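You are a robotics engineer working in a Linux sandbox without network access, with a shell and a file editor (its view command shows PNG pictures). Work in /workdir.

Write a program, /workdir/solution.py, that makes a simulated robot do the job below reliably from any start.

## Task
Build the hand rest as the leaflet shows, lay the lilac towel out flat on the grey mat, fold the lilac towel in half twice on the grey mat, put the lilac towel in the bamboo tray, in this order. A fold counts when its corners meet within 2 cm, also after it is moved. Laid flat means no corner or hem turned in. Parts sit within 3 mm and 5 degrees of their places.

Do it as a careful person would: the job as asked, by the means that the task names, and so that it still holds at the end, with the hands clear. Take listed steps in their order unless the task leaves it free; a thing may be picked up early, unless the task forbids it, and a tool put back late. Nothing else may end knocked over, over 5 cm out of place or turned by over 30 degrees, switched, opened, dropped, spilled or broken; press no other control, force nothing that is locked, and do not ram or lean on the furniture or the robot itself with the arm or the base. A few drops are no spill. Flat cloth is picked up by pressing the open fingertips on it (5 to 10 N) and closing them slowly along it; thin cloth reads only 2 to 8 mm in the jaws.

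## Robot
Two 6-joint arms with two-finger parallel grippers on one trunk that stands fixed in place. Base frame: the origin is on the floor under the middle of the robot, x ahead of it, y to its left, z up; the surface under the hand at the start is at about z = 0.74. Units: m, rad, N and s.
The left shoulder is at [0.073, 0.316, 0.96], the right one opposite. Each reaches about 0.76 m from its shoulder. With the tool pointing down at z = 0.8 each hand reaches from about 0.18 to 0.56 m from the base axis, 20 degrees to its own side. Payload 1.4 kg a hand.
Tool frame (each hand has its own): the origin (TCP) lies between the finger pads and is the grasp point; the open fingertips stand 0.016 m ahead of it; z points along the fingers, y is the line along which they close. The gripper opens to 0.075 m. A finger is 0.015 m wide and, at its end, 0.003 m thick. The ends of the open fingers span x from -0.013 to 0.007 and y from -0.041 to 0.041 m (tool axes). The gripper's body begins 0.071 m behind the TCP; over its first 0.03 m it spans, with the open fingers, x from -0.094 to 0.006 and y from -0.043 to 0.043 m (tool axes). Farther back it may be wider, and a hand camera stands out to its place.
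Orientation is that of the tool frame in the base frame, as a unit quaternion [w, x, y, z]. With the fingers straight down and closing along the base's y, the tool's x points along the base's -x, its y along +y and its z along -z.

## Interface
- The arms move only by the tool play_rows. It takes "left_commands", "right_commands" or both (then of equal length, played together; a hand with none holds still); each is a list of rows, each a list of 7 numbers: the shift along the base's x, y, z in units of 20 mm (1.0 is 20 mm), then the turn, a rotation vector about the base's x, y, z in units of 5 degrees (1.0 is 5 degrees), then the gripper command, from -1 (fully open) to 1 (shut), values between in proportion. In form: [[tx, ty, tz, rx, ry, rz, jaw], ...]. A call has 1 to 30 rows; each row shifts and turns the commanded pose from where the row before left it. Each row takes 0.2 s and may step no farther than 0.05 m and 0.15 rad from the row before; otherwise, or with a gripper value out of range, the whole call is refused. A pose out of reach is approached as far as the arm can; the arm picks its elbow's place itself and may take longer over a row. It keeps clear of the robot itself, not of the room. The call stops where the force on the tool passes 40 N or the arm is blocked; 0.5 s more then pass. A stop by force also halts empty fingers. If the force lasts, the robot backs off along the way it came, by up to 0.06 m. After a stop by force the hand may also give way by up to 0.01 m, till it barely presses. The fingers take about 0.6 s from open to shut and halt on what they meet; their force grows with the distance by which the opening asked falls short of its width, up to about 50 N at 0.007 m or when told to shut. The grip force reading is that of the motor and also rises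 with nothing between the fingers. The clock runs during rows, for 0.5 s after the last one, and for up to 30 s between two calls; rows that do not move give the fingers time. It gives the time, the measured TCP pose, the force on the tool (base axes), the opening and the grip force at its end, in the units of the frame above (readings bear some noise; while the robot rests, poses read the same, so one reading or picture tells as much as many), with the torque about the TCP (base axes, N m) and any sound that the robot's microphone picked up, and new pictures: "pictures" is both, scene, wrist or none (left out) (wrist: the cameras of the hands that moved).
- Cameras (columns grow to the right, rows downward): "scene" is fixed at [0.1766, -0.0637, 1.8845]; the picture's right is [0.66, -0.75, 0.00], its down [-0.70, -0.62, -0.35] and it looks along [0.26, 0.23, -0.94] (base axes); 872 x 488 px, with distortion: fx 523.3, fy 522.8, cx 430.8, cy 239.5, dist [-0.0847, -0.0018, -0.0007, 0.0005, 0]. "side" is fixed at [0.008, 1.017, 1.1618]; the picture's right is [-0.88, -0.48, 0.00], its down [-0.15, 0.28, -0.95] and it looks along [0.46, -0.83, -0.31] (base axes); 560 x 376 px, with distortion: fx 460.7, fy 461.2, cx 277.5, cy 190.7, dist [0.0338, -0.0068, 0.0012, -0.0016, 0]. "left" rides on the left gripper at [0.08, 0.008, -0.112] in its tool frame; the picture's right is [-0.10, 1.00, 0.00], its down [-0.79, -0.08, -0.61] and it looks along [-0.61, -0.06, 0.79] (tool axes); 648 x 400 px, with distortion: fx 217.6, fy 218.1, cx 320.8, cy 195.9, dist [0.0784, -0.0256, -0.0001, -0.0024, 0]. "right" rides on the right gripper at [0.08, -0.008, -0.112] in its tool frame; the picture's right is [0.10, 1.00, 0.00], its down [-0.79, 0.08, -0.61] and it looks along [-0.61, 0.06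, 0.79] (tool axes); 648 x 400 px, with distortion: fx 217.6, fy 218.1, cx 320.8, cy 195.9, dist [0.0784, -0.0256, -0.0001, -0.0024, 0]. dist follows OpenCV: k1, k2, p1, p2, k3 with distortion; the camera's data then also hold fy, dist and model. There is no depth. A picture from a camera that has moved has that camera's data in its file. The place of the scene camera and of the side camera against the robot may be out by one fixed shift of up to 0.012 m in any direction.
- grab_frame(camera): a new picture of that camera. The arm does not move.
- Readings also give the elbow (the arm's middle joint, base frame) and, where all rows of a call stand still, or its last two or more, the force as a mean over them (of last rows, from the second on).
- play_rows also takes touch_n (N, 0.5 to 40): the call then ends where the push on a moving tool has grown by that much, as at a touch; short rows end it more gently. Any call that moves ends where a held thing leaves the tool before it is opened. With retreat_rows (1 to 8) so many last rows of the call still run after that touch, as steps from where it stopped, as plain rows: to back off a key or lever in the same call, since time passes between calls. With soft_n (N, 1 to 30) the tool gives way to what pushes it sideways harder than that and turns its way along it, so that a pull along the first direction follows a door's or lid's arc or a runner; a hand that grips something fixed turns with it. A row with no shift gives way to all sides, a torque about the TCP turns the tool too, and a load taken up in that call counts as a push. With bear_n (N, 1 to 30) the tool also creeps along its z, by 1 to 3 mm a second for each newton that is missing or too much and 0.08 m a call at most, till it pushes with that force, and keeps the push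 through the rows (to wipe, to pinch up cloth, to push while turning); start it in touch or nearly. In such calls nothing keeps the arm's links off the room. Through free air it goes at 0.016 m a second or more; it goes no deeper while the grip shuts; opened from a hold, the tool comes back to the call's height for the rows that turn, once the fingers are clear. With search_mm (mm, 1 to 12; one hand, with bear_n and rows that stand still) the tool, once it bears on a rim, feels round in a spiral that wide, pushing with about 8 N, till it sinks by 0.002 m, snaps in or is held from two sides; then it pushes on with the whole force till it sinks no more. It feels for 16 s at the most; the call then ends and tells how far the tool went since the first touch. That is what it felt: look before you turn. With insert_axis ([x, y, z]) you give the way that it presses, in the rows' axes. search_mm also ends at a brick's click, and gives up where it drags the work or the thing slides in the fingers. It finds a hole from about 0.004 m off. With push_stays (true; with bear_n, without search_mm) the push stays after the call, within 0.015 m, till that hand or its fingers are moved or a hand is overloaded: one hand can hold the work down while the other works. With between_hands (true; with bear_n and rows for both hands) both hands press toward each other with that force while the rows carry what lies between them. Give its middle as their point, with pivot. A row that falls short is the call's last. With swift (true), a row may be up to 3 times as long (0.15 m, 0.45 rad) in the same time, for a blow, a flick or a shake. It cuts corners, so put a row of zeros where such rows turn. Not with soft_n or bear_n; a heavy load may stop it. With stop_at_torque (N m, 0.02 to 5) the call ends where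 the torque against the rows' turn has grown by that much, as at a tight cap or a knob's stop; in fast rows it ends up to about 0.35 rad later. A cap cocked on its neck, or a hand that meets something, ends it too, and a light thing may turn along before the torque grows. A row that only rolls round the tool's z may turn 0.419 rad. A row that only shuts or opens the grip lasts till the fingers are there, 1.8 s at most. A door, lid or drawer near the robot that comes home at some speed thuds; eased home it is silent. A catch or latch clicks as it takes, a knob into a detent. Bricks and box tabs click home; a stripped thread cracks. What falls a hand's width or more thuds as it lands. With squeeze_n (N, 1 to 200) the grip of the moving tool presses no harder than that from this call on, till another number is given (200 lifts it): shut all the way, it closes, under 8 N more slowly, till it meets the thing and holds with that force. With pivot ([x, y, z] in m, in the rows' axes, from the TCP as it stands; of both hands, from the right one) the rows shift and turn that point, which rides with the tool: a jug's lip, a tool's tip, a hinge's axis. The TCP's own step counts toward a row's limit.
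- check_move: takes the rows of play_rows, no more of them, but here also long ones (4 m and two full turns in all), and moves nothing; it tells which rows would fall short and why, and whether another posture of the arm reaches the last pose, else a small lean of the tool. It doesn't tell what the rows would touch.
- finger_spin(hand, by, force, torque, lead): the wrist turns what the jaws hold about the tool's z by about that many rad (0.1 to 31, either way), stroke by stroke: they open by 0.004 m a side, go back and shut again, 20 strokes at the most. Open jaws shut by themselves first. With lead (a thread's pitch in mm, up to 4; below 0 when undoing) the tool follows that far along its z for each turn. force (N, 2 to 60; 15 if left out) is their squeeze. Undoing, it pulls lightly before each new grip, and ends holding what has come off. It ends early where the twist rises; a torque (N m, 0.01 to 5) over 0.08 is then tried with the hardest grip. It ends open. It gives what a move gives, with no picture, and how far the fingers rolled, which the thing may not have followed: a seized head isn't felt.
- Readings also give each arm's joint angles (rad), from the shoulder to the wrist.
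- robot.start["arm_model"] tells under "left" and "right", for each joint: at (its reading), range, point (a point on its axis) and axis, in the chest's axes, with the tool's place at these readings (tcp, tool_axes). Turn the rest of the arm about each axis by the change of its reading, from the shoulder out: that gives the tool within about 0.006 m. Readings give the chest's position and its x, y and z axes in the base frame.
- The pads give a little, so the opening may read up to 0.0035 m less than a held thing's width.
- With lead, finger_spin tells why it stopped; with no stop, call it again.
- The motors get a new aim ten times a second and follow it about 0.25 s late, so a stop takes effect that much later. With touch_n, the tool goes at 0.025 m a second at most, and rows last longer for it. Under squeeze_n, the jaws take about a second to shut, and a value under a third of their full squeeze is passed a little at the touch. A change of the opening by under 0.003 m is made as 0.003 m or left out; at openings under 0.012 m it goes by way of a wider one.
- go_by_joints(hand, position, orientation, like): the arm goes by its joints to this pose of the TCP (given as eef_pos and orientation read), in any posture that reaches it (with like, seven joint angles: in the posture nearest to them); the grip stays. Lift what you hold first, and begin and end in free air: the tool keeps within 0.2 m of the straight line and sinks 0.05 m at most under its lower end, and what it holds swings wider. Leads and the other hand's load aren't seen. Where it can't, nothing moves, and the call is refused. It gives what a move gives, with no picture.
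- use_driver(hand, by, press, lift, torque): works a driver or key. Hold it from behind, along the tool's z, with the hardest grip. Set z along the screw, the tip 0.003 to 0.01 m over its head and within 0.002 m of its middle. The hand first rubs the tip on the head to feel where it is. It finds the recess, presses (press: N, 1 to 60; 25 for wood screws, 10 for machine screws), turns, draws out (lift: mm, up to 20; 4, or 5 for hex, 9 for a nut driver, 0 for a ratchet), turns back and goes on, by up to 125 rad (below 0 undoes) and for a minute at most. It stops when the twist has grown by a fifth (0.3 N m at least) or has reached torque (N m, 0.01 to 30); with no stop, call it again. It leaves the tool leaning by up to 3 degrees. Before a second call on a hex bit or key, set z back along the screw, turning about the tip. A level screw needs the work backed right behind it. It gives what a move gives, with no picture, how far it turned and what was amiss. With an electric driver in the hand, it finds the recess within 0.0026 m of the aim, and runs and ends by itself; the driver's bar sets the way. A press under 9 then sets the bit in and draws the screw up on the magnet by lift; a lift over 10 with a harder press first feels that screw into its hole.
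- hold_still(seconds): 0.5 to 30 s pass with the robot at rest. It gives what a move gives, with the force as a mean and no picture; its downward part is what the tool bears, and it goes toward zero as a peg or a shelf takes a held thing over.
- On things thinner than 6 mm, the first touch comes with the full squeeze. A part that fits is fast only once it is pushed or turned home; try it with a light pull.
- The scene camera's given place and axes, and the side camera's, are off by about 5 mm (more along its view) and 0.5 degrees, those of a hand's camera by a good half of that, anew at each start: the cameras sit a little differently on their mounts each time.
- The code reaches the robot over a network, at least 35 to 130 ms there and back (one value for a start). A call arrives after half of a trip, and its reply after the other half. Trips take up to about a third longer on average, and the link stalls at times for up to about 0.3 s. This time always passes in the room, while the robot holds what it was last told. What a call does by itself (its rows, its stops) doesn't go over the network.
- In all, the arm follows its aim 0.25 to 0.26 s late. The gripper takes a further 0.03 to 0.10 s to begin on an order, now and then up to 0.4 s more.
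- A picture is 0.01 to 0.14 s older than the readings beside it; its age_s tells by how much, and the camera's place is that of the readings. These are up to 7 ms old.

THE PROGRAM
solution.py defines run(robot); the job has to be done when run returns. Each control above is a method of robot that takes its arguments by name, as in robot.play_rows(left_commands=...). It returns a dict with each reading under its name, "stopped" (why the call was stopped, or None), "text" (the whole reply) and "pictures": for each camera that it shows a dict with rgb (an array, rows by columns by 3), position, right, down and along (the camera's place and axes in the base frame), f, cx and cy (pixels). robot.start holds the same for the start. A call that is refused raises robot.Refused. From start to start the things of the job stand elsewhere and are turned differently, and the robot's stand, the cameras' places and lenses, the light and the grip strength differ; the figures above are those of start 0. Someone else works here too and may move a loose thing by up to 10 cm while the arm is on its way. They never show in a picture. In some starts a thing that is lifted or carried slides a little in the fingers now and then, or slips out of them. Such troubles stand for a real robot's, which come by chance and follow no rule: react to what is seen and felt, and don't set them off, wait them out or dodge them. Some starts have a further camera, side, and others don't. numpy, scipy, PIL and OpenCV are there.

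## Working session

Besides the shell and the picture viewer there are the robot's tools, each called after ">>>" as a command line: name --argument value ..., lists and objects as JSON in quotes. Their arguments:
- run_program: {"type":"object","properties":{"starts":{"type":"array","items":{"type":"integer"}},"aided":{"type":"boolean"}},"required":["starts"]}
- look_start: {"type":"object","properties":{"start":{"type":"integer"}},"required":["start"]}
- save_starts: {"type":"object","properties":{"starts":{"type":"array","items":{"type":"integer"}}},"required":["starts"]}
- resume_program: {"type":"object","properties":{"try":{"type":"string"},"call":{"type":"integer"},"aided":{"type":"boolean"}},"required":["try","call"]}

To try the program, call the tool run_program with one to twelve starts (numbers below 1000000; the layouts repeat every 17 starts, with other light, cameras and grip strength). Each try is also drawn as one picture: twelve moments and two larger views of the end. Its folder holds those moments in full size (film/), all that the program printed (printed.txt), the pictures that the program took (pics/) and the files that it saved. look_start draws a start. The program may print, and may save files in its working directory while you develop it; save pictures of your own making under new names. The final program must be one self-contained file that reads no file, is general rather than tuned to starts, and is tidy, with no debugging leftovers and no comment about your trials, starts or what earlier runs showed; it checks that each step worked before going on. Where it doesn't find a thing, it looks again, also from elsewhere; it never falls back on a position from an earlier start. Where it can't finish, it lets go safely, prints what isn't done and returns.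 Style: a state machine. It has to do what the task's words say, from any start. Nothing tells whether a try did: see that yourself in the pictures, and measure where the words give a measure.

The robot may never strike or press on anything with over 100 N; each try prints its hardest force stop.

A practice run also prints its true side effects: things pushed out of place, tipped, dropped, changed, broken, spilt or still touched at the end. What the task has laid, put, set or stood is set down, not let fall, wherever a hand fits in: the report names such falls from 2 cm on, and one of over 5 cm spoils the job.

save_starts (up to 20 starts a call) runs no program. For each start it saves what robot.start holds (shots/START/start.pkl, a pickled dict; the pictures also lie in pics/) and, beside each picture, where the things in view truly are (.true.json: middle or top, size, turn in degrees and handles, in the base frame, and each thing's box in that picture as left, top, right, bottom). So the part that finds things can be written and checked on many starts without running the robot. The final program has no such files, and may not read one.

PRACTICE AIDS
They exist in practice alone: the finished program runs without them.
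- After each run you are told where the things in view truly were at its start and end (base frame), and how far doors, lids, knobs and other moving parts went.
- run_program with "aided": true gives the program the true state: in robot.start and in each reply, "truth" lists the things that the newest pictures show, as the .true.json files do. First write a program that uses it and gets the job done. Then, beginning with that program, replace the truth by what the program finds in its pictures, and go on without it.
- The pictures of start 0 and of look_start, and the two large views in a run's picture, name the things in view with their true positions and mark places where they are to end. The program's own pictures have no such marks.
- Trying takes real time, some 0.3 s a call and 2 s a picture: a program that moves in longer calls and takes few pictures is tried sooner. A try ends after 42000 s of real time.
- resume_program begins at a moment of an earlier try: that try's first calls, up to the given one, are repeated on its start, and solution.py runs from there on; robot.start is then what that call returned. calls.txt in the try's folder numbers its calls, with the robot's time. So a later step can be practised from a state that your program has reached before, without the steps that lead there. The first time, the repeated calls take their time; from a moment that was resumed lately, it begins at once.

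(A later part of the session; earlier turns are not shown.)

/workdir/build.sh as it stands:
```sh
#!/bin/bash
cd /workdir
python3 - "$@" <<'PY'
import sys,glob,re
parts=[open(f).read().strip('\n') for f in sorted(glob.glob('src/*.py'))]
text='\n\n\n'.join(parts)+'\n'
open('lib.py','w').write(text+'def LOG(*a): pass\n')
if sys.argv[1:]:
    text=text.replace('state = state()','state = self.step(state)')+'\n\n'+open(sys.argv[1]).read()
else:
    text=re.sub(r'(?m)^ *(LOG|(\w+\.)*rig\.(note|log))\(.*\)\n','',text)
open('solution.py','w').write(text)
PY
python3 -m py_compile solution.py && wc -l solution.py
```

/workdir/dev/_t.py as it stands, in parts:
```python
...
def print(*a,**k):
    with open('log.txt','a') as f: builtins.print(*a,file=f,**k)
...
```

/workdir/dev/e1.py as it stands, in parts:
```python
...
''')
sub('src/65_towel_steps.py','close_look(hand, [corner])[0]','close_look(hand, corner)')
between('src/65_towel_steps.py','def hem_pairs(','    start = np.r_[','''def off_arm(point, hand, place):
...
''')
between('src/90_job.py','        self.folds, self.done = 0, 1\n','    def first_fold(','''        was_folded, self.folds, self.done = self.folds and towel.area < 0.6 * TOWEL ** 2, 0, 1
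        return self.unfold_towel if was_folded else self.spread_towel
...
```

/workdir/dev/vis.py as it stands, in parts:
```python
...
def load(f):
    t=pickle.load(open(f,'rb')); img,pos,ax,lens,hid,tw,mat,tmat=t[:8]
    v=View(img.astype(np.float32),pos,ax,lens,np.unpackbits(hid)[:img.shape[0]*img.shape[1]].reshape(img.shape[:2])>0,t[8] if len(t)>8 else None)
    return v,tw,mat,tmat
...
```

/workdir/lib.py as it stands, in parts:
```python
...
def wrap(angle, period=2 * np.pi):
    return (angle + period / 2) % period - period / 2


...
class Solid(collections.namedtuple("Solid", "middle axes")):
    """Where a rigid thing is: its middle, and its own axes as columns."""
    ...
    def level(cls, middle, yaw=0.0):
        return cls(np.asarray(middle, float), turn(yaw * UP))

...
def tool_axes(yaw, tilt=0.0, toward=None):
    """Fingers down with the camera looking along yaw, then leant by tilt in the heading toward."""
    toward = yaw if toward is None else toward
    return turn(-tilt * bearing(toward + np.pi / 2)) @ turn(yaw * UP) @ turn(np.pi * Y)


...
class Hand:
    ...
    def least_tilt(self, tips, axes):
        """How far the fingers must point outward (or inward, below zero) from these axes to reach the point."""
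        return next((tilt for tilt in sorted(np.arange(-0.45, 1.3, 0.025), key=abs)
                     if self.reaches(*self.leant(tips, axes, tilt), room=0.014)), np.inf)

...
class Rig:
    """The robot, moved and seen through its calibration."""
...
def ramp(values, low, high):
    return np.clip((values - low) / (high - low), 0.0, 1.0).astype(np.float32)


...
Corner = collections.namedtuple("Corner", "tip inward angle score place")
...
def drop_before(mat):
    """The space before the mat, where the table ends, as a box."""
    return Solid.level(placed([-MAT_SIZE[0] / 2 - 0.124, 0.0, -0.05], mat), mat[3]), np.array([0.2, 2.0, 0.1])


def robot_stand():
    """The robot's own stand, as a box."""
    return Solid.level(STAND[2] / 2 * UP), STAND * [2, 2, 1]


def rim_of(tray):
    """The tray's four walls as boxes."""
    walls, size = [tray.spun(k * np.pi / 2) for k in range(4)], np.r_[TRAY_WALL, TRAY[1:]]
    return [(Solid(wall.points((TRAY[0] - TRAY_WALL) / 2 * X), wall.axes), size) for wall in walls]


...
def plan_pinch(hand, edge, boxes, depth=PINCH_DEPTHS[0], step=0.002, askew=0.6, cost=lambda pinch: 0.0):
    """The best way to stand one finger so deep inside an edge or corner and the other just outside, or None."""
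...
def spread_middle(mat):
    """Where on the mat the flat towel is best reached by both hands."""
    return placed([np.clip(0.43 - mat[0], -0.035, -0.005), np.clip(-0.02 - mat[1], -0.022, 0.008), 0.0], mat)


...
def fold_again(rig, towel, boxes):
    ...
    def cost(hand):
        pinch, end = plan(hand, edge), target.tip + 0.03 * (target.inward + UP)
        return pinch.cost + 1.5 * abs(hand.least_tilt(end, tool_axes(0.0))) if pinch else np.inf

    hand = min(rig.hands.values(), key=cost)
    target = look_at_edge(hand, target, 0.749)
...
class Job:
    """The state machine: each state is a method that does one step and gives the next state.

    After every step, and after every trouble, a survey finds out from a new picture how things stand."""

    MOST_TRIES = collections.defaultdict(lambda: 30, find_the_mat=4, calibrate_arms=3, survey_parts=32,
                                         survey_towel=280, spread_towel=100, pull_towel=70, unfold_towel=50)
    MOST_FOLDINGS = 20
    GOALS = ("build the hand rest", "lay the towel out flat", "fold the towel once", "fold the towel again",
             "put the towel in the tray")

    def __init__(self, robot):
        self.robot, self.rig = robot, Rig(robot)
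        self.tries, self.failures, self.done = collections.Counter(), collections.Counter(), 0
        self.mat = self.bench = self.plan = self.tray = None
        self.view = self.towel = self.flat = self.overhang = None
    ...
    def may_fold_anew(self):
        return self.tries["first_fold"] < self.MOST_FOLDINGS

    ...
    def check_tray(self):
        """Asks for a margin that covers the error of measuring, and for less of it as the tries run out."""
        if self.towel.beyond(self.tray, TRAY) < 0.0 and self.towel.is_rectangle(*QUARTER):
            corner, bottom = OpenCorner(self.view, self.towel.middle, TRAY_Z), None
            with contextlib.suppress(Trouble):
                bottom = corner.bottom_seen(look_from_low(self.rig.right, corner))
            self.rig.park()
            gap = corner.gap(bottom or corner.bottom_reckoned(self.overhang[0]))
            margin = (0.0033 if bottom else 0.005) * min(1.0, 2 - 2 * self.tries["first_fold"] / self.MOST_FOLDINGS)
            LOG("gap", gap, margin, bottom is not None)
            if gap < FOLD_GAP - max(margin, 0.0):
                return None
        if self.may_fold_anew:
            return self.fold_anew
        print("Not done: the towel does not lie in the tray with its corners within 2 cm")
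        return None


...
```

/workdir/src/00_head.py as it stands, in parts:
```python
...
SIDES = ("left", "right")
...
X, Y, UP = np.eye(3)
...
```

```bash
cd /workdir; mkdir -p my/logs; for d in runs/093*; do cp $d/log.txt my/logs/$(basename $d).txt; echo $d; grep -E '^[a-z ]+: |CRASH|END|!stop|!!|^Not' $d/log.txt | cut -c1-200; done; cd dev; python3 s_h.py 093
```

```text
runs/093_start136
fit post: the post has turned in the fingers
stand post: there is no way to pick a fallen post up
stand post: there is no way to pick a fallen post up
   !stop 152 stopped in row 2 (left hand): the held thing left the tool; the commanded pose is now the measured one
fit post: the post is not in the hand
   !stop 320 stopped in row 10 (right hand): the held thing left the tool; the commanded pose is now the measured one
   !! 328 ['right hand out of reach, approached as far as the arm can: row 1 (row 1: the arm is stretched; short by 0.01 m and 0.0 rad)']
   !! 353 ["left hand out of reach, approached as far as the arm can: row 1 (row 1: the arm would meet the robot's body; short by 0.005 m and 0.0 rad)"]
   !! 378 ["right hand out of reach, approached as far as the arm can: row 1 (row 1: the arm would meet the robot's body; short by 0.005 m and 0.0 rad)"]
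   !stop 413 stopped in row 10 (right hand): the held thing left the tool; the commanded pose is now the measured one
   !! 421 ["right hand out of reach, approached as far as the arm can: row 3 (row 3: the arm can't take that pose from this posture; short by 0.02 m and 0.0 rad)"]
   !stop 450 stopped in row 4 (right hand): the held thing left the tool; the commanded pose is now the measured one
   !! 461 ['right hand out of reach, approached as far as the arm can: row 1 (row 1: the arm is stretched; short by 0.015 m and 0.0 rad)']
   !stop 522 stopped in row 10 (right hand): the held thing left the tool; the commanded pose is now the measured one
   !! 530 ["right hand out of reach, approached as far as the arm can: row 4 (row 4: the arm can't take that pose from this posture; short by 0.019 m and 0.0 rad)"]
   !! 569 ['right hand out of reach, approached as far as the arm can: row 1 (row 1: the arm is stretched; short by 0.014 m and 0.0 rad)']
   !! 651 ["right hand out of reach, approached as far as the arm can: row 2 (row 2: the arm can't take that pose from this posture; short by 0.009 m and 0.0 rad)"]
   !stop 660 stopped in row 10 (right hand): the held thing left the tool; the commanded pose is now the measured one
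   !stop 680 stopped in row 10 (right hand): the held thing left the tool; the commanded pose is now the measured one
   !! 690 ['right hand out of reach, approached as far as the arm can: row 1 (row 1: the arm is stretched; short by 0.014 m and 0.0 rad)']
   !! 715 ["right hand out of reach, approached as far as the arm can: row 1 (row 1: the arm would meet the robot's body; short by 0.004 m and 0.0 rad)"]
spread towel: a corner of the towel is not where it was
   !! 727 ["right hand out of reach, approached as far as the arm can: row 4 (row 4: the arm would meet the robot's body; short by 0.012 m and 0.052 rad)"]
pull towel: a hand did not get down to the towel
   !stop 736 stopped in row 10 (right hand): the held thing left the tool; the commanded pose is now the measured one
   !! 747 ['right hand out of reach, approached as far as the arm can: row 1 (row 1: the arm is stretched; short by 0.007 m and 0.0 rad)']
   !stop 758 stopped in row 10 (right hand): the held thing left the tool; the commanded pose is now the measured one
   !! 772 ["right hand out of reach, approached as far as the arm can: row 1 (row 1: the arm would meet the robot's body; short by 0.008 m and 0.0 rad)"]
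   !! 773 ["left hand out of reach, approached as far as the arm can: row 1 (row 1: the arm would meet the robot's body; short by 0.018 m and 0.0 rad)"]
   !! 774 ["left hand out of reach, approached as far as the arm can: row 1 (row 1: the arm would meet the robot's body; short by 0.037 m and 0.0 rad)"]
   !! 816 ['right hand out of reach, approached as far as the arm can: row 1 (row 1: the arm is stretched; short by 0.014 m and 0.0 rad)']
   !stop 827 stopped in row 10 (right hand): the held thing left the tool; the commanded pose is now the measured one
   !! 841 ["left hand out of reach, approached as far as the arm can: row 2 (row 2: the arm would meet the robot's body; short by 0.014 m and 0.0 rad)", "right hand out of reach, approached as far as 
   !! 866 ["right hand out of reach, approached as far as the arm can: row 1 (row 1: the arm would meet the robot's body; short by 0.007 m and 0.0 rad)"]
   !! 867 ["right hand out of reach, approached as far as the arm can: row 1 (row 1: the arm would meet the robot's body; short by 0.02 m and 0.0 rad)"]
   !stop 902 stopped in row 10 (right hand): the held thing left the tool; the commanded pose is now the measured one
   !! 910 ["right hand out of reach, approached as far as the arm can: row 3 (row 3: the arm can't take that pose from this posture; short by 0.018 m and 0.0 rad)"]
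   !stop 919 stopped in row 10 (right hand): the held thing left the tool; the commanded pose is now the measured one
Not done: the towel does not lie in the tray with its corners within 2 cm
END 5
runs/093_start151
   !! 210 ['right hand out of reach, approached as far as the arm can: row 1 (row 1: the arm is stretched; short by 0.013 m and 0.0 rad)']
   !! 221 ['left hand out of reach, approached as far as the arm can: row 9 (row 9: the arm is stretched; short by 0.0 m and 0.0 rad)']
   !! 246 ['right hand out of reach, approached as far as the arm can: row 7 (row 7: the arm is stretched; short by 0.0 m and 0.0 rad)']
   !stop 293 stopped in row 10 (right hand): the held thing left the tool; the commanded pose is now the measured one
   !! 303 ['right hand out of reach, approached as far as the arm can: row 1 (row 1: the arm is stretched; short by 0.012 m and 0.0 rad)']
END 2
runs/093_start153
   !! 186 ["right hand out of reach, approached as far as the arm can: row 1 (row 1: the arm would meet the robot's body; short by 0.006 m and 0.0 rad)"]
   !! 196 ['right hand out of reach, approached as far as the arm can: row 1 (row 1: the arm is stretched; short by 0.013 m and 0.0 rad)']
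   !! 204 ["left hand out of reach, approached as far as the arm can: row 1 (row 1: the arm would meet the robot's body; short by 0.01 m and 0.0 rad)"]
   !stop 270 stopped in row 10 (right hand): the held thing left the tool; the commanded pose is now the measured one
   !! 280 ['right hand out of reach, approached as far as the arm can: row 1 (row 1: the arm is stretched; short by 0.008 m and 0.0 rad)']
   !stop 291 stopped in row 10 (right hand): the held thing left the tool; the commanded pose is now the measured one
   !! 305 ["right hand out of reach, approached as far as the arm can: row 1 (row 1: the arm would meet the robot's body; short by 0.005 m and 0.0 rad)"]
   !! 306 ["right hand out of reach, approached as far as the arm can: row 1 (row 1: the arm would meet the robot's body; short by 0.017 m and 0.0 rad)"]
   !! 331 ["right hand out of reach, approached as far as the arm can: row 1 (row 1: the arm would meet the robot's body; short by 0.006 m and 0.0 rad)"]
second fold: the doubled towel's edge is out of reach
second fold: the doubled towel's edge is out of reach
second fold: the doubled towel's edge is out of reach
   !! 391 ['right hand out of reach, approached as far as the arm can: row 1 (row 1: the arm is stretched; short by 0.015 m and 0.0 rad)']
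   !! 417 ["right hand out of reach, approached as far as the arm can: row 1 (row 1: the arm would meet the robot's body; short by 0.007 m and 0.0 rad)"]
   !! 442 ["right hand out of reach, approached as far as the arm can: row 1 (row 1: the arm would meet the robot's body; short by 0.004 m and 0.0 rad)"]
   !! 443 ["right hand out of reach, approached as far as the arm can: row 1 (row 1: the arm would meet the robot's body; short by 0.014 m and 0.0 rad)"]
second fold: the doubled towel's edge is out of reach
second fold: the doubled towel's edge is out of reach
second fold: the doubled towel's edge is out of reach
   !! 503 ['right hand out of reach, approached as far as the arm can: row 1 (row 1: the arm is stretched; short by 0.012 m and 0.0 rad)']
   !! 528 ["right hand out of reach, approached as far as the arm can: row 1 (row 1: the arm would meet the robot's body; short by 0.006 m and 0.0 rad)"]
   !! 553 ["left hand out of reach, approached as far as the arm can: row 1 (row 1: the arm would meet the robot's body; short by 0.004 m and 0.0 rad)", "right hand out of reach, approached as far as 
   !! 578 ["left hand out of reach, approached as far as the arm can: row 1 (row 1: the arm would meet the robot's body; short by 0.004 m and 0.0 rad)", "right hand out of reach, approached as far as 
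   !stop 592 stopped in row 10 (left hand): the held thing left the tool; the commanded pose is now the measured one
   !! 659 ['right hand out of reach, approached as far as the arm can: row 1 (row 1: the arm is stretched; short by 0.013 m and 0.0 rad)']
   !! 685 ["right hand out of reach, approached as far as the arm can: row 1 (row 1: the arm would meet the robot's body; short by 0.008 m and 0.0 rad)"]
   !stop 720 stopped in row 10 (left hand): the held thing left the tool; the commanded pose is now the measured one
END 5
93_136 L -2   0 R -2  11 |r 4.1  -8   5, -5   5,  0  -4 G12/16 |7.4  -4   5,  1   7, -1  -9 G16/19 
93_136 L  0   3 R -6  12 |r 4.3   0   6, -3  -1,  9  -7 G16/17 |6.7   4   5, -2   1, -1 -12 G18/19 
93_136 L  1   1 R  1  14 |r 4.3  -1   2,  0  -5,  3  -9 G12/16 |6.2   2   7,  4   4,  2  -6 G13/20 
93_136 L -5   3 R-20  11 
93_136 L-14  13 R-34  22 |r 4.1 -14  13,-12  19, 14  12 G28/29 |6.7 -10  20,-10  24, 18  14 G30/26 p:the towel does not lie in the ;p:END 5;
93_151 L-23  -6 R-31   4 
93_151 L  3   3 R -1  15 |l 4.2   0   7,  8  14,  2  -1 G16/19 |4.6   4   6, 12  11,  2  -6 G20/14 p:END 2;
93_153 L -9  -2 R  1  11 |l 3.9  -9  -2,  2  21, -3   0 G25/30 
93_153 L  0  -1 R -5  11 s:the doubled towel's edge is ou;s:the doubled towel's edge is ou;s:the doubled towel's edge is ou;
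93_153 L -1   0 R -1  12 s:the doubled towel's edge is ou;s:the doubled towel's edge is ou;s:the doubled towel's edge is ou;
93_153 L -4   1 R -1  12 |l 4.7  -4   1,  6  11,  8  -4 G15/26 |3.9  -4   2,  5   9,  1 -10 G19/20 
93_153 L -9  -1 R  0  11 |l 3.9 -10   2,  1  13,  0  -3 G16/23 |4.4  -3   2,  6   4,  0 -16 G21/19 p:END 5;
```

```bash
cd /workdir && grep -n -B16 -A3 "edge is out of reach" runs/093_start153/log.txt | sed -n 1,45p | cut -c1-220; echo; sed -n 1,90p runs/093_start136/log.txt | cut -c1-260
```

```text
236-     T open 0.98 (260 206 749) (539 192 750) (545 -75 752) (259 -83 747) gaps [279, 400, 289, 267, 392, 286]
237-[351] off (1 -1 -0) (1 -1 1)
238-[353] folded s72 l p=(264 201 756) w=2.6 r p=(271 -60 757) w=2.1
239-     T open 0.48 (259 207 746) (262 200 755) (271 -62 757) (259 -83 750) gaps [7, 269, 290, 262, 283, 24]
240-== survey_towel call 355 t=517.5 real=964
241-[358] tray 0.512 (570 -245) 0
242-[358] rectangle (149 304 149 300) 0.0072 -0.0748
243-   s73 area 0.52
244-     T open 0.5 (259 207 745) (259 206 766) (253 -72 759) (258 -83 746) gaps [0, 279, 290, 278, 289, 12]
245-== check_first_fold call 358 t=526.1 real=970
246-[358] overhang (16 6)
247-== second_fold call 358 t=526.1 real=970
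248-[360] edge left (329 213 745) (3 -1 0) (-42 -999 0)
249-[362] edge left (328 -85 745) (-5 3 0) (20 1000 0)
250-[362] trouble s75
251-     T open 0.5 (259 207 745) (259 206 766) (253 -72 759) (258 -83 746) gaps [0, 279, 290, 278, 289, 12]
252:second fold: the doubled towel's edge is out of reach
253-== recover call 362 t=531.8 real=975
254-== survey_towel call 363 t=537.2 real=978
255-[364] tray 0.513 (570 -245) 0
256-[364] rectangle (148 303 149 300) 0.00703 -0.0753
257-[364] rectangle (148 303 149 300) 0.00703 -0.0753
258-   s76 area 0.52
259-     T open 0.5 (259 207 745) (259 206 766) (253 -72 759) (258 -83 746) gaps [0, 279, 290, 278, 289, 12]
260-== check_first_fold call 364 t=537.2 real=979
261-[364] overhang (16 6)
262-== second_fold call 364 t=537.2 real=979
263-[366] edge left (329 212 745) (3 -1 0) (-44 -999 0)
264-[368] edge left (328 -85 745) (-5 3 0) (15 1000 0)
265-[368] trouble s78
266-     T open 0.5 (259 207 745) (259 206 766) (253 -72 759) (258 -83 746) gaps [0, 279, 290, 278, 289, 12]
267:second fold: the doubled towel's edge is out of reach
268-== recover call 368 t=542.9 real=984
269-== survey_towel call 369 t=548.5 real=987
270-[370] tray 0.512 (570 -245) 0
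271-[370] rectangle (149 303 149 299) 0.00733 -0.082
272-[370] rectangle (149 303 149 299) 0.00733 -0.082
273-   s79 area 0.52
274-     T open 0.5 (259 207 745) (259 206 766) (253 -72 759) (258 -83 746) gaps [0, 279, 290, 278, 289, 12]
275-== check_first_fold call 370 t=548.5 real=988
276-[370] overhang (16 6)
277-== second_fold call 370 t=548.5 real=988
278-[372] edge left (329 213 745) (3 0 0) (-41 -999 0)
279-[374] edge left (329 -85 745) (-5 3 0) (17 1000 0)
280-[374] trouble s81

== find_the_mat call 0 t=0.0 real=0
== calibrate_arms call 2 t=4.3 real=4
[23] cal left 10 0.95 0.951
[44] cal right 10 0.95 0.996
== survey_parts call 44 t=66.3 real=55
   s1 ([False, False, False], [1, 1, 1])
     T st foot(484 337 750)y-159t1 cushion(482 476 760)y-3t0 (259 417 772)t0 (288 326 772)t0 (271 466 772)t0
== place_foot call 45 t=66.3 real=60
[47] share foot 0.992 (0 1 1)
[47] foot <484.6 336.9 750.0 | -0.3 0.4 20.8> plan(from <484.5 336.1 749.0 | -0.0 -0.0 20.9> to <371.4 588.5 749.0 | 0.0 0.0 35.9> lift 0.06 cost 0.10 w 0.069)
[54] took s2 l p=(483 337 748) w=69.8
     T st foot(484 337 750)y-159t1 cushion(482 476 760)y-3t0 (259 417 772)t0 (288 326 772)t0 (271 466 772)t0
[62] carried s3 l p=(371 588 748) w=69.8
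     T st foot(371 586 749)y-144t0 cushion(482 476 760)y-3t0 (259 417 772)t0 (288 326 772)t0 (271 466 772)t0
== survey_parts call 64 t=93.7 real=85
   s4 ([False, False, False], [1, 1, 1])
     T st foot(371 586 749)y-144t0 cushion(482 476 760)y-3t0 (259 417 772)t0 (288 326 772)t0 (271 466 772)t0
== fit_post call 66 t=96.2 real=90
[68] post <272.8 467.1 772.7 | -0.0 0.0 0.0> plan(from <275.4 468.5 772.5 | 0.0 0.0 38.0> to <429.1 627.6 780.0 | 0.0 0.0 41.6> lift 0.035 cost 0.30 w 0.021)
[72] took s5 l p=(276 471 778) w=20.9
     T st foot(371 586 749)y-144t0 cushion(482 476 760)y-3t0 (259 417 772)t0 (288 326 772)t0 (272 465 773)t0
[80] rim 0.00307
[82] share foot 0.976 (0 2 2)
[82] over <372.4 589.3 750.9 | -0.1 0.0 35.6> <-4.0 1.1 1.7 | 0.1 0.0 -0.1>
[83] over s6 l p=(432 630 807) w=20.6
     T st foot(372 587 749)y-144t0 cushion(482 476 760)y-3t0 (259 417 772)t0 (288 326 772)t0 (408 606 790)t64
[90] pressed -0.024 (3 4 -24)
[91] pressed s7 l p=(439 639 764) w=20.6
     T st foot(372 587 749)y-144t0 cushion(482 476 760)y-3t0 (259 417 772)t0 (288 326 772)t0 (413 615 771)t102
[93] share foot 0.927 (-0 -0 1)
[93] over <372.1 589.0 752.0 | -0.0 0.0 35.5> <2.8 0.5 1.3 | 0.0 -0.0 -0.0>
[94] over s8 l p=(434 635 796) w=20.6
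     T st foot(372 587 749)y-144t0 cushion(482 476 760)y-3t0 (259 417 772)t0 (288 326 772)t0 (409 611 800)t105
[101] pressed -0.0266 (4 5 -27)
[102] pressed s9 l p=(437 637 762) w=20.6
     T st foot(372 587 749)y-144t0 cushion(482 476 760)y-3t0 (259 417 772)t0 (288 326 772)t0 (413 615 773)t112
[104] share foot 0.845 (2 -0 -0)
[104] over <373.9 588.7 751.6 | -0.1 0.1 35.4> <13.1 1.8 -0.5 | -0.0 0.0 0.0>
[105] over s10 l p=(432 632 798) w=20.6
     T st foot(372 587 749)y-144t0 cushion(482 476 760)y-3t0 (259 417 772)t0 (288 326 772)t0 (407 609 806)t113
[113] trouble s10
     T st foot(372 587 749)y-144t0 cushion(482 476 760)y-3t0 (259 417 772)t0 (288 326 772)t0 (240 439 751)t90
fit post: the post has turned in the fingers
== recover call 113 t=151.6 real=152
== survey_parts call 114 t=153.9 real=154
   s11 ([False, False, False], [0, 1, 1])
     T st foot(372 587 749)y-144t0 cushion(482 476 760)y-3t0 (259 417 772)t0 (288 326 772)t0 (240 439 751)t90
== stand_post call 115 t=153.9 real=157
[115] trouble s11
     T st foot(372 587 749)y-144t0 cushion(482 476 760)y-3t0 (259 417 772)t0 (288 326 772)t0 (240 439 751)t90
stand post: there is no way to pick a fallen post up
== recover call 115 t=153.9 real=157
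== survey_parts call 115 t=153.9 real=157
   s12 ([False, False, False], [0, 1, 1])
     T st foot(372 587 749)y-144t0 cushion(482 476 760)y-3t0 (259 417 772)t0 (288 326 772)t0 (240 439 751)t90
== stand_post call 116 t=153.9 real=160
[116] trouble s12
     T st foot(372 587 749)y-144t0 cushion(482 476 760)y-3t0 (259 417 772)t0 (288 326 772)t0 (240 439 751)t90
stand post: there is no way to pick a fallen post up
== recover call 116 t=153.9 real=160
== survey_parts call 116 t=153.9 real=160
   s13 ([False, False, False], [0, 1, 1])
     T st foot(372 587 749)y-144t0 cushion(482 476 760)y-3t0 (259 417 772)t0 (288 326 772)t0 (240 439 751)t90
== fit_post call 117 t=153.9 real=164
[119] post <261.5 417.7 772.6 | -0.0 0.0 -0.0> plan(from <260.4 420.5 772.5 | 0.0 0.0 31.0> to <429.2 627.8 780.0 | 0.0 0.0 41.6> lift 0.035 cost 0.30 w 0.021)
[123] took s14 l p=(263 418 778) w=21.1
     T st foot(372 587 749)y-144t0 cushion(482 476 760)y-3t0 (261 415 773)t1 (288 326 772)t0 (240 439 751)t90
[130] rim 0.000445
[132] share foot 1 (0 3 3)
[132] over <372.3 589.6 751.6 | -0.1 -0.0 35.6> <-0.5 -0.9 2.6 | -0.0 0.0 -0.0>
[133] over s15 l p=(431 629 802) w=21.1
     T st foot(372 587 749)y-144t0 cushion(482 476 760)y-3t0 (429 625 796)t0 (288 326 772)t0 (240 439 751)t90
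[140] pressed -0.00337 (-1 -0 -3)
[141] pressed s16 l p=(430 632 782) w=21.1
     T st foot(372 587 749)y-144t0 cushion(482 476 760)y-3t0 (429 629 780)t0 (288 326 772)t0 (240 439 751)t90
== survey_parts call 143 t=193.2 real=201
   s17 ([False, False, True], [0, 1])
     T st foot(372 587 749)y-144t0 cushion(482 476 760)y-3t0 (429 629 780)t0 (288 326 772)t0 (240 439 751)t90
== fit_post call 145 t=196.1 real=205
[147] post <289.8 326.5 772.6 | 0.0 0.0 -0.0> plan(from <293.4 327.5 772.5 | 0.0 0.0 6.7> to <372.1 586.9 780.0 | 0.0 0.0 42.6> lift 0.035 cost 0.00 w 0.021)
[151] took s18 l p=(287 325 776) w=20.9
     T st foot(372 587 749)y-144t0 cushion(482 476 760)y-3t0 (429 629 780)t0 (290 324 773)t0 (240 439 751)t90
   !stop 152 stopped in row 2 (left hand): the held thing left the tool; the commanded pose is now the measured one
[154] trouble s18
     T st foot(372 587 749)y-144t0 cushion(482 476 760)y-3t0 (429 629 780)t0 (248 326 751)t90 (240 439 751)t90
fit post: the post is not in the hand
== recover call 154 t=209.5 real=215
== survey_parts call 155 t=212.7 real=217
   s19 ([False, False, True], [0, 0])
     T st foot(372 587 749)y-144t0 cushion(482 476 760)y-3t0 (429 629 780)t0 (248 326 751)t90 (240 439 751)t90
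```

```bash
cd /workdir && cat src/55_transfer.py
```

```text
# ---------------------------------------------------------------------------------------------
# Moving rigid parts
# ---------------------------------------------------------------------------------------------

LIFTS = (0.004, 0.012, 0.035, 0.06, 0.09, 0.12)
Grip = collections.namedtuple("Grip", "cost tool opening width lifts", defaults=[LIFTS[1:]])
Plan = collections.namedtuple("Plan", "cost thing grip goal lift")
NUDGES = np.vstack([0 * X, 0.0035 * arc(np.array([0, 3, 1, 4, 2, 5]) * np.pi / 3),
                    0.007 * arc(np.array([0, 4, 2, 6, 1, 5, 3, 7]) * np.pi / 4)])


def clearance(points, boxes):
    """The least distance from the points to any of the boxes."""
    return min([np.linalg.norm(np.maximum(np.abs(solid.own(points)) - size / 2, 0), axis=1).min()
                for solid, size in boxes], default=1.0)


def box_points(size):
    return np.array(list(itertools.product(*[np.linspace(-s / 2, s / 2, 2 + int(s / 0.02)) for s in size])))


def way_between(start, goal, lift, count=9):
    """A thing's places from over its start to over its goal, all at the height of the lift."""
    level = max(start.middle[2] + lift, goal.middle[2] + min(lift, 0.015))
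    steps = [start.toward(goal, share) for share in np.linspace(0, 1, count)]
    return [step.raised(level - step.middle[2]) for step in steps]


def plan_transfer(hand, size, choices, goals, boxes):
    """The cheapest way to take a thing by one of the (thing, grip) choices to one of the (cost, place) goals."""
    shape = box_points(size)

    def fits(tool, opening, margin):
        points = tool.points(hand_shape(opening))
        return hand.reaches(*tool) and points[:, 2].min() > TABLE_Z + 0.001 and clearance(points, boxes) > margin

    def stands_at(place, grip, opening, margin):
        return all(fits(place.raised(height).carrying(grip.tool), opening, margin) for height in (0.0, 0.05))

    def passes(plan, margin):
        way = way_between(plan.thing, plan.goal, plan.lift, 17)
        return (stands_at(plan.goal, plan.grip, plan.grip.width + 0.016, margin)
                and all(clearance(step.points(shape), boxes) > margin + 0.003 for step in way[2:-2])
                and all(fits(step.carrying(plan.grip.tool), plan.grip.width, margin + 0.003) for step in way))

    def failures(tool):
        return sum(norm(tool.middle - other.middle) < 0.02 and norm(turn_between(tool.axes, other.axes)) < 0.17
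                   for other in hand.failed_grips)

    plans = []
    choices = [(thing, grip._replace(cost=grip.cost + 0.25 * failures(thing.carrying(grip.tool))))
               for thing, grip in choices]
    for margin, penalty in ((0.01, 0.0), (0.002, 0.5)):
        takes = [(thing, grip) for thing, grip in choices if stands_at(thing, grip, grip.opening, margin)]
        for (thing, grip), (cost, goal) in itertools.product(takes, goals):
            cost += penalty + grip.cost + 0.04 * np.arccos(np.clip(np.sum(thing.axes * goal.axes) / 2 - 0.5, -1, 1))
            plans += [(Plan(cost + 4 * lift, thing, grip, goal, lift), margin) for lift in grip.lifts]
    return next((plan for plan, margin in sorted(plans, key=lambda pair: pair[0].cost) if passes(plan, margin)), None)


class Load:
    """A part on its way in a hand; offset is where the tool is in the part's own frame."""

    def __init__(self, hand, plan, name):
        self.hand, self.plan, self.name, self.offset = hand, plan, name, plan.grip.tool
        self.origin = plan.thing

    def __enter__(self):
        return self

    def __exit__(self, kind, *_):
        """Whatever went wrong, a part that is still in the hand is set down where it was taken."""
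        if kind:
            self.hand.failed_grips.append(self.plan.thing.carrying(self.plan.grip.tool))
        if kind and self.hand.opening == 0.0:
            with contextlib.suppress(Trouble):
                self.check()
                self.go([self.place.raised(0.02)] + way_between(self.origin, self.plan.goal, self.plan.lift)[::-1],
                        speed=0.12)
                self.lower(self.origin, 0.01)
            self.release()

    @property
    def place(self):
        return self.hand.pose.carrying(self.offset.relative(Solid.level(0 * X)))

    def seen_at(self, place):
        self.offset = place.relative(self.hand.pose)

    def check(self):
        if abs(self.hand.width - self.plan.grip.width) > 0.008:
            raise Trouble("the %s is not in the hand" % self.name)

    def hover(self, place, *points):
        """The picture from the open hand round this place of the part, drawn back till the points show."""
        tool = place.carrying(self.offset)
        behind = max([tool.own(point)[0] - 0.07 for point in points] + [0.0])
        back = at_height(tool.axes[:, 0], 0.0)
        self.hand.opening = self.plan.grip.opening
        for share in np.linspace(1, 0, 5):
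            position = tool.middle + back * share * behind / (back @ back)
            if self.hand.reaches(position, tool.axes, 0.05):
                break
        self.hand.travel(position, tool.axes)
        return self.hand.look()

    def take(self, thing, height, squeeze):
        """Goes down round the part from just above it and closes the jaws."""
        hand, tool = self.hand, thing.carrying(self.offset)
        hand.settle(*tool.raised(height))
        for _ in range(2):
            hand.move(*tool, touch_n=5)
            if hand.position[2] < tool.middle[2] + 0.003:
                break
        if hand.position[2] > tool.middle[2] + 0.006:
            raise Trouble("the fingers met something over the %s" % self.name)
        hand.grip(0.0, squeeze_n=squeeze)
        hand.rig.note("took")
        self.origin = thing
        self.check()

    def go(self, places, **options):
        stopped = self.hand.rig.follow({self.hand.side: [place.carrying(self.offset) for place in places]}, **options)
        self.check()
        return stopped

    def carry(self, goal):
        """Lifts the part and takes it to over its goal."""
        way = way_between(self.plan.thing, goal, self.plan.lift)
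        shift = at_height(self.place.middle - way[0].middle, 0.0)
        way = [step.nudged(np.r_[shift * share, 0, 0, 0]) for step, share in zip(way, np.linspace(1, 0, len(way)))]
        for places, speed in ((way[:1], 0.1), (way[1:], 0.15)):
            if self.go(places, speed=speed) and norm(self.place.middle - places[-1].middle) > 0.012:
                raise Trouble("the %s was stopped on its way" % self.name)

    def lower(self, goal, height):
        """Lowers the part from this height over its goal till it touches; gives how far above the goal that is."""
        self.hand.settle(*goal.raised(height).carrying(self.offset))
        self.go([goal.raised(-0.01)], touch_n=4)
        return self.place.middle[2] - goal.middle[2]

    def press(self, goal, force):
        """Pushes the part down with this force; gives how far above its goal it then is."""
        self.hand.rig.play({self.hand.side: [row_for(0 * X, 0 * X, 0.0)] * 6}, bear_n=force, insert_axis=[0, 0, -1])
        self.check()
        return self.place.middle[2] - goal.middle[2]

    def drag(self, goal, force):
        """Slides the part over the table to its goal, bearing down on it all the way."""
        self.press(goal, force)
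        self.go([Solid(at_height(goal.middle, self.place.middle[2]), self.place.axes)],
                speed=0.06, bear_n=force, insert_axis=[0, 0, -1])

    def fit_into(self, seat, depth, aside, sight=lambda seat: seat):
        """Pushes the part home in a seat so deep; sight(seat) finds the seat anew from just above it.

        The part is first set on the rim beside the seat, so that how far it sinks is known by feel."""
        rim = seat.raised(depth).nudged(np.r_[aside, 0, 0, 0])
        self.lower(rim, 0.012)
        rim_height = self.press(rim, 6) + 0.0015
        if not -0.009 < rim_height < 0.015:
            raise Trouble("the %s did not meet its seat" % self.name)
        self.seen_at(self.place.raised(-rim_height))
        self.hand.rig.log("rim", rim_height)
        for nudge in NUDGES:
            self.go([self.place.raised(0.008), seat.raised(depth + 0.012)], speed=0.08, rest=1)
            seat = sight(seat)
            aim = Solid(seat.points(nudge), seat.axes)
            self.lower(aim, depth + 0.005)
            high = self.press(aim, 7)
            if high < depth - 0.004:
                high = self.press(aim, 16)
            self.hand.rig.log("pressed", high, self.place.middle - seat.middle)
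            self.hand.rig.note("pressed")
            if -0.008 < high < 0.002:
                return self.release()
        raise Trouble("the %s would not go home" % self.name)

    def release(self):
        self.hand.grip(min(self.plan.grip.opening, self.plan.grip.width + 0.016), rows=4)
        self.hand.rig.follow({self.hand.side: self.hand.over(*self.hand.pose)[:3]}, speed=0.12)
```

```bash
cd /workdir && sed -n 90,150p runs/093_start136/log.txt | grep -v '^     T' | cut -c1-230; cat > dev/t_e2.py <<'E'
from vis import *
S=pickle.load(open(sorted(glob.glob('/workdir/my/state/153_*.pkl'),key=os.path.getmtime)[-1],'rb'))
class R: start={}
rig=Rig(R)
for a in SIDES: rig.hands[a].errors=S['rig'][2][a][0]
mat=S['mat']; boxes=rim_of(Solid(*S['tray']))+[drop_before(mat)]
print(mat)
def plan(hand, edge, bx, deeper=0.0,askew=0.0):
    edge = edge._replace(tip=edge.tip + 0.01 * np.cross(UP, edge.inward))
    return plan_pinch(hand, edge, bx, 0.028 + deeper, 0.005 + deeper / 3, askew, lambda pinch: 2 * abs(wrap(pinch.yaw)))
for hand in rig.hands.values():
  for bx in (boxes+[robot_stand()],boxes):
    print(hand.side,len(bx))
    for x in (0.31,0.32,0.33,0.34,0.36):
        print(x,*['%5.2f'%(p.tilt if p else -1) for y in np.arange(-0.2,-0.02,0.015) for p in [plan(hand,Corner(np.array([x,y,0.745]),Y,3,1,0),bx)]])
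E
cd dev; python3 t_e2.py
```

```text
== stand_post call 156 t=212.7 real=219
[158] post <247.7 326.7 751.2 | -0.2 90.0 0.2> plan(from <248.4 327.5 751.0 | 0.0 90.0 0.0> to <419.4 384.5 772.5 | 0.0 0.0 0.0> lift 0.012 cost 0.13 w 0.021)
[166] took s20 l p=(259 328 747) w=20.9
[174] stood s21 l p=(426 387 783) w=20.9
== survey_parts call 176 t=239.3 real=242
   s22 ([False, False, True], [0, 1])
== fit_post call 178 t=243.6 real=246
[180] post <422.0 386.2 772.6 | -0.0 0.0 -0.0> plan(from <422.4 384.5 772.5 | 0.0 0.0 13.1> to <372.2 586.9 780.0 | 0.0 0.0 42.6> lift 0.06 cost 0.00 w 0.021)
[185] took s23 l p=(419 385 778) w=21.1
[193] rim 0.00103
[195] share foot 0.968 (0 3 2)
[195] over <372.3 589.8 750.9 | -0.0 0.0 35.7> <-0.2 -0.6 1.9 | 0.0 0.0 0.0>
[196] over s24 l p=(371 584 803) w=21.1
[201] pressed -0.00317 (-1 -0 -3)
[202] pressed s25 l p=(369 587 783) w=21.1
== survey_parts call 204 t=277.1 real=279
   s26 ([False, True, True], [0])
== stand_post call 206 t=279.5 real=282
[208] post <241.8 440.2 751.1 | -30.5 86.2 30.5> plan(from <239.4 438.5 751.0 | -31.3 86.0 31.3> to <419.4 384.5 751.0 | -78.9 62.5 78.9> lift 0.012 cost 0.00 w 0.021)
[215] took s27 l p=(233 431 743) w=20.9
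[220] stood s28 l p=(423 372 743) w=20.9
== survey_parts call 222 t=308.5 real=314
   s29 ([False, True, True], [0])
== stand_post call 224 t=312.5 real=318
[226] post <423.1 383.8 751.0 | -73.0 66.8 73.0> plan(from <419.4 381.5 751.0 | 61.9 73.7 -61.9> to <419.4 360.5 772.5 | 0.0 0.0 -36.0> lift 0.012 cost 0.13 w 0.021)
[230] took s30 l p=(424 373 746) w=21.1
[238] stood s31 l p=(424 355 787) w=21.1
== survey_parts call 240 t=337.9 real=342
   s32 ([False, True, True], [1])
== fit_post call 242 t=342.6 real=346
[244] post <419.3 358.8 772.6 | -0.0 0.0 -0.0> plan(from <419.4 357.5 772.5 | 0.0 0.0 9.1> to <315.1 546.1 780.0 | 0.0 0.0 44.0> lift 0.06 cost 0.00 w 0.021)
[249] took s33 l p=(417 358 776) w=21.1
[255] rim 0.00235
[257] share foot 0.838 (-0 2 2)
[257] over <372.0 588.5 750.9 | -0.0 -0.1 35.9> <0.2 -0.8 1.9 | 0.0 -0.0 0.0>
[258] over s34 l p=(315 543 803) w=20.9
[264] pressed -0.00295 (-0 0 -3)
[265] pressed s35 l p=(313 547 782) w=20.9
== survey_parts call 267 t=374.4 real=380
   s36 ([True, True, True], [])
== fit_cushion call 269 t=376.7 real=382
[271] share foot 0.95 (1 2 1)
[271] foot <372.9 589.0 750.0 | -0.1 0.2 35.7>
[ 0.406  0.087  0.741 -0.002]
left 6
0.31 -1.00 -1.00 -1.00 -1.00 -1.00 -1.00 -1.00 -1.00 -1.00 -1.00  0.15  0.10  0.00
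0.32 -1.00 -1.00 -1.00 -1.00 -1.00 -1.00 -1.00 -1.00 -1.00  0.25  0.15  0.10  0.05
0.33 -1.00 -1.00 -1.00 -1.00 -1.00 -1.00 -1.00 -1.00 -1.00  0.25  0.20  0.15  0.05
0.34 -1.00 -1.00 -1.00 -1.00 -1.00 -1.00 -1.00  0.45  0.35  0.30  0.20  0.15  0.10
0.36 -1.00 -1.00 -1.00 -1.00 -1.00 -1.00  0.60  0.50  0.45  0.35  0.25  0.20  0.15
left 5
0.31 -1.00 -1.00 -1.00 -1.00 -1.00  0.60  0.50  0.40  0.30  0.20  0.15  0.10  0.00
0.32 -1.00 -1.00 -1.00 -1.00 -1.00  0.60  0.50  0.40  0.30  0.25  0.15  0.10  0.05
0.33 -1.00 -1.00 -1.00 -1.00 -1.00  0.65  0.55  0.45  0.35  0.25  0.20  0.15  0.05
0.34 -1.00 -1.00 -1.00 -1.00 -1.00  0.65  0.55  0.45  0.35  0.30  0.20  0.15  0.10
0.36 -1.00 -1.00 -1.00 -1.00 -1.00 -1.00  0.60  0.50  0.45  0.35  0.25  0.20  0.15
right 6
0.31  0.00  0.00  0.00  0.00  0.00  0.00  0.00  0.00  0.00  0.00  0.00  0.00  0.00
0.32  0.00  0.00  0.00  0.00  0.00  0.00  0.00  0.00  0.00  0.00  0.00  0.00  0.00
0.33  0.00  0.00  0.00  0.00  0.00  0.00  0.00  0.00  0.00  0.00  0.00  0.00  0.00
0.34  0.00  0.00  0.00  0.00  0.00  0.00  0.00  0.00  0.00  0.00  0.00  0.00  0.00
0.36  0.00  0.00  0.00  0.00  0.00  0.00  0.00  0.00  0.00  0.00  0.00  0.00  0.00
right 5
0.31  0.00  0.00  0.00  0.00  0.00  0.00  0.00  0.00  0.00  0.00  0.00  0.00  0.00
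0.32  0.00  0.00  0.00  0.00  0.00  0.00  0.00  0.00  0.00  0.00  0.00  0.00  0.00
0.33  0.00  0.00  0.00  0.00  0.00  0.00  0.00  0.00  0.00  0.00  0.00  0.00  0.00
0.34  0.00  0.00  0.00  0.00  0.00  0.00  0.00  0.00  0.00  0.00  0.00  0.00  0.00
0.36  0.00  0.00  0.00  0.00  0.00  0.00  0.00  0.00  0.00  0.00  0.00  0.00  0.00
```

```bash
cd /workdir && python3 - <<'E'
def edit(p,*pairs):
    s=open(p).read()
    for a,b in pairs:
        assert s.count(a)==1,a
        s=s.replace(a,b)
    open(p,'w').write(s)
edit('src/65_towel_steps.py',('''        pinch, end = plan(hand, edge), target.tip + 0.03 * (target.inward + UP)
        return pinch.cost + 1.5 * abs(hand.least_tilt(end, tool_axes(0.0))) if pinch else np.inf
''','''        pinch, end = plan(hand, edge), target.tip + 0.03 * (target.inward + UP)
        is_tight = plan(hand, edge._replace(tip=edge.tip - 0.01 * (X + edge.inward))) is None
        return pinch.cost + 1.5 * abs(hand.least_tilt(end, tool_axes(0.0))) + is_tight if pinch else np.inf
'''))
edit('src/90_job.py',
('lambda: 30,','lambda: 36,'),
('MOST_FOLDINGS = 20','MOST_REFOLDS = 17'),
('self.tries["first_fold"] < self.MOST_FOLDINGS','self.tries["fold_anew"] < self.MOST_REFOLDS'),
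('''            margin = (0.0033 if bottom else 0.005) * min(1.0, 2 - 2 * self.tries["first_fold"] / self.MOST_FOLDINGS)
''','''            margin = (0.0033 if bottom else 0.005) * ramp(self.MOST_REFOLDS - self.tries["fold_anew"], 3, 9)
'''),
('FOLD_GAP - max(margin, 0.0)','FOLD_GAP - margin'))
E
./build.sh && python3 dev/lint.py && python3 -c "
from lib import *
print([float(ramp(17-k,3,9)) for k in range(18)])"; cat > dev/t_e3.py <<'E'
from vis import *
class R: start={}
rig=Rig(R)
M=[(412,100),(512,50),(512,-50),(512,100),(412,0),(462,0),(462,50),(462,-50),(412,-50),(512,150),(462,150)]
for m in M:
    mat=np.array([m[0]/1e3,m[1]/1e3,0.741,0]); mid=spread_middle(mat); boxes=rim_of(Solid.level([mat[0]+.165,mat[1]-.33,.752]))+[drop_before(mat),robot_stand()]
    def plan(hand, edge):
        edge = edge._replace(tip=edge.tip + 0.01 * np.cross(UP, edge.inward))
        return plan_pinch(hand, edge, boxes, 0.028, 0.005, 0, lambda pinch: 2 * abs(wrap(pinch.yaw)))
    edge=Corner(mid+[-0.073,-0.148,0.004],Y,3,1,0); target=Corner(mid+[-0.073,0.148,0.004],-Y,3,1,0)
    out=[]
    for hand in rig.hands.values():
        p=plan(hand,edge); out.append((hand.side,p and round(p.cost,2),round(hand.least_tilt(target.tip+0.03*(target.inward+UP),tool_axes(0.0)),2),plan(hand, edge._replace(tip=edge.tip - 0.01 * (X + edge.inward))) is None))
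    print(m,*out)
E
cd dev; python3 t_e3.py
```

```text
2448 solution.py
undefined set()
[1.0, 1.0, 1.0, 1.0, 1.0, 1.0, 1.0, 1.0, 1.0, 0.8333333134651184, 0.6666666865348816, 0.5, 0.3333333432674408, 0.1666666716337204, 0.0, 0.0, 0.0, 0.0]
(412, 100) ('left', np.float64(0.35), np.float64(0.0), True) ('right', np.float64(0.04), np.float64(0.3), False)
(512, 50) ('left', None, np.float64(0.0), True) ('right', np.float64(0.03), np.float64(0.3), False)
(512, -50) ('left', None, np.float64(0.0), True) ('right', np.float64(0.02), np.float64(0.1), False)
(512, 100) ('left', np.float64(0.54), np.float64(0.0), False) ('right', np.float64(0.03), np.float64(0.45), False)
(412, 0) ('left', None, np.float64(0.0), True) ('right', np.float64(0.03), np.float64(0.0), False)
(462, 0) ('left', None, np.float64(0.0), True) ('right', np.float64(0.03), np.float64(0.05), False)
(462, 50) ('left', None, np.float64(0.0), True) ('right', np.float64(0.03), np.float64(0.18), False)
(462, -50) ('left', None, np.float64(0.0), True) ('right', np.float64(0.02), np.float64(0.0), False)
(412, -50) ('left', None, np.float64(0.0), True) ('right', np.float64(0.02), np.float64(0.0), False)
(512, 150) ('left', np.float64(0.29), np.float64(0.0), False) ('right', np.float64(0.04), np.float64(0.63), False)
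(462, 150) ('left', np.float64(0.14), np.float64(0.0), False) ('right', np.float64(0.04), np.float64(0.5), False)
```

```bash
cd /workdir && cp solution.py my/clean_094.py
```

```text
(no output)
```

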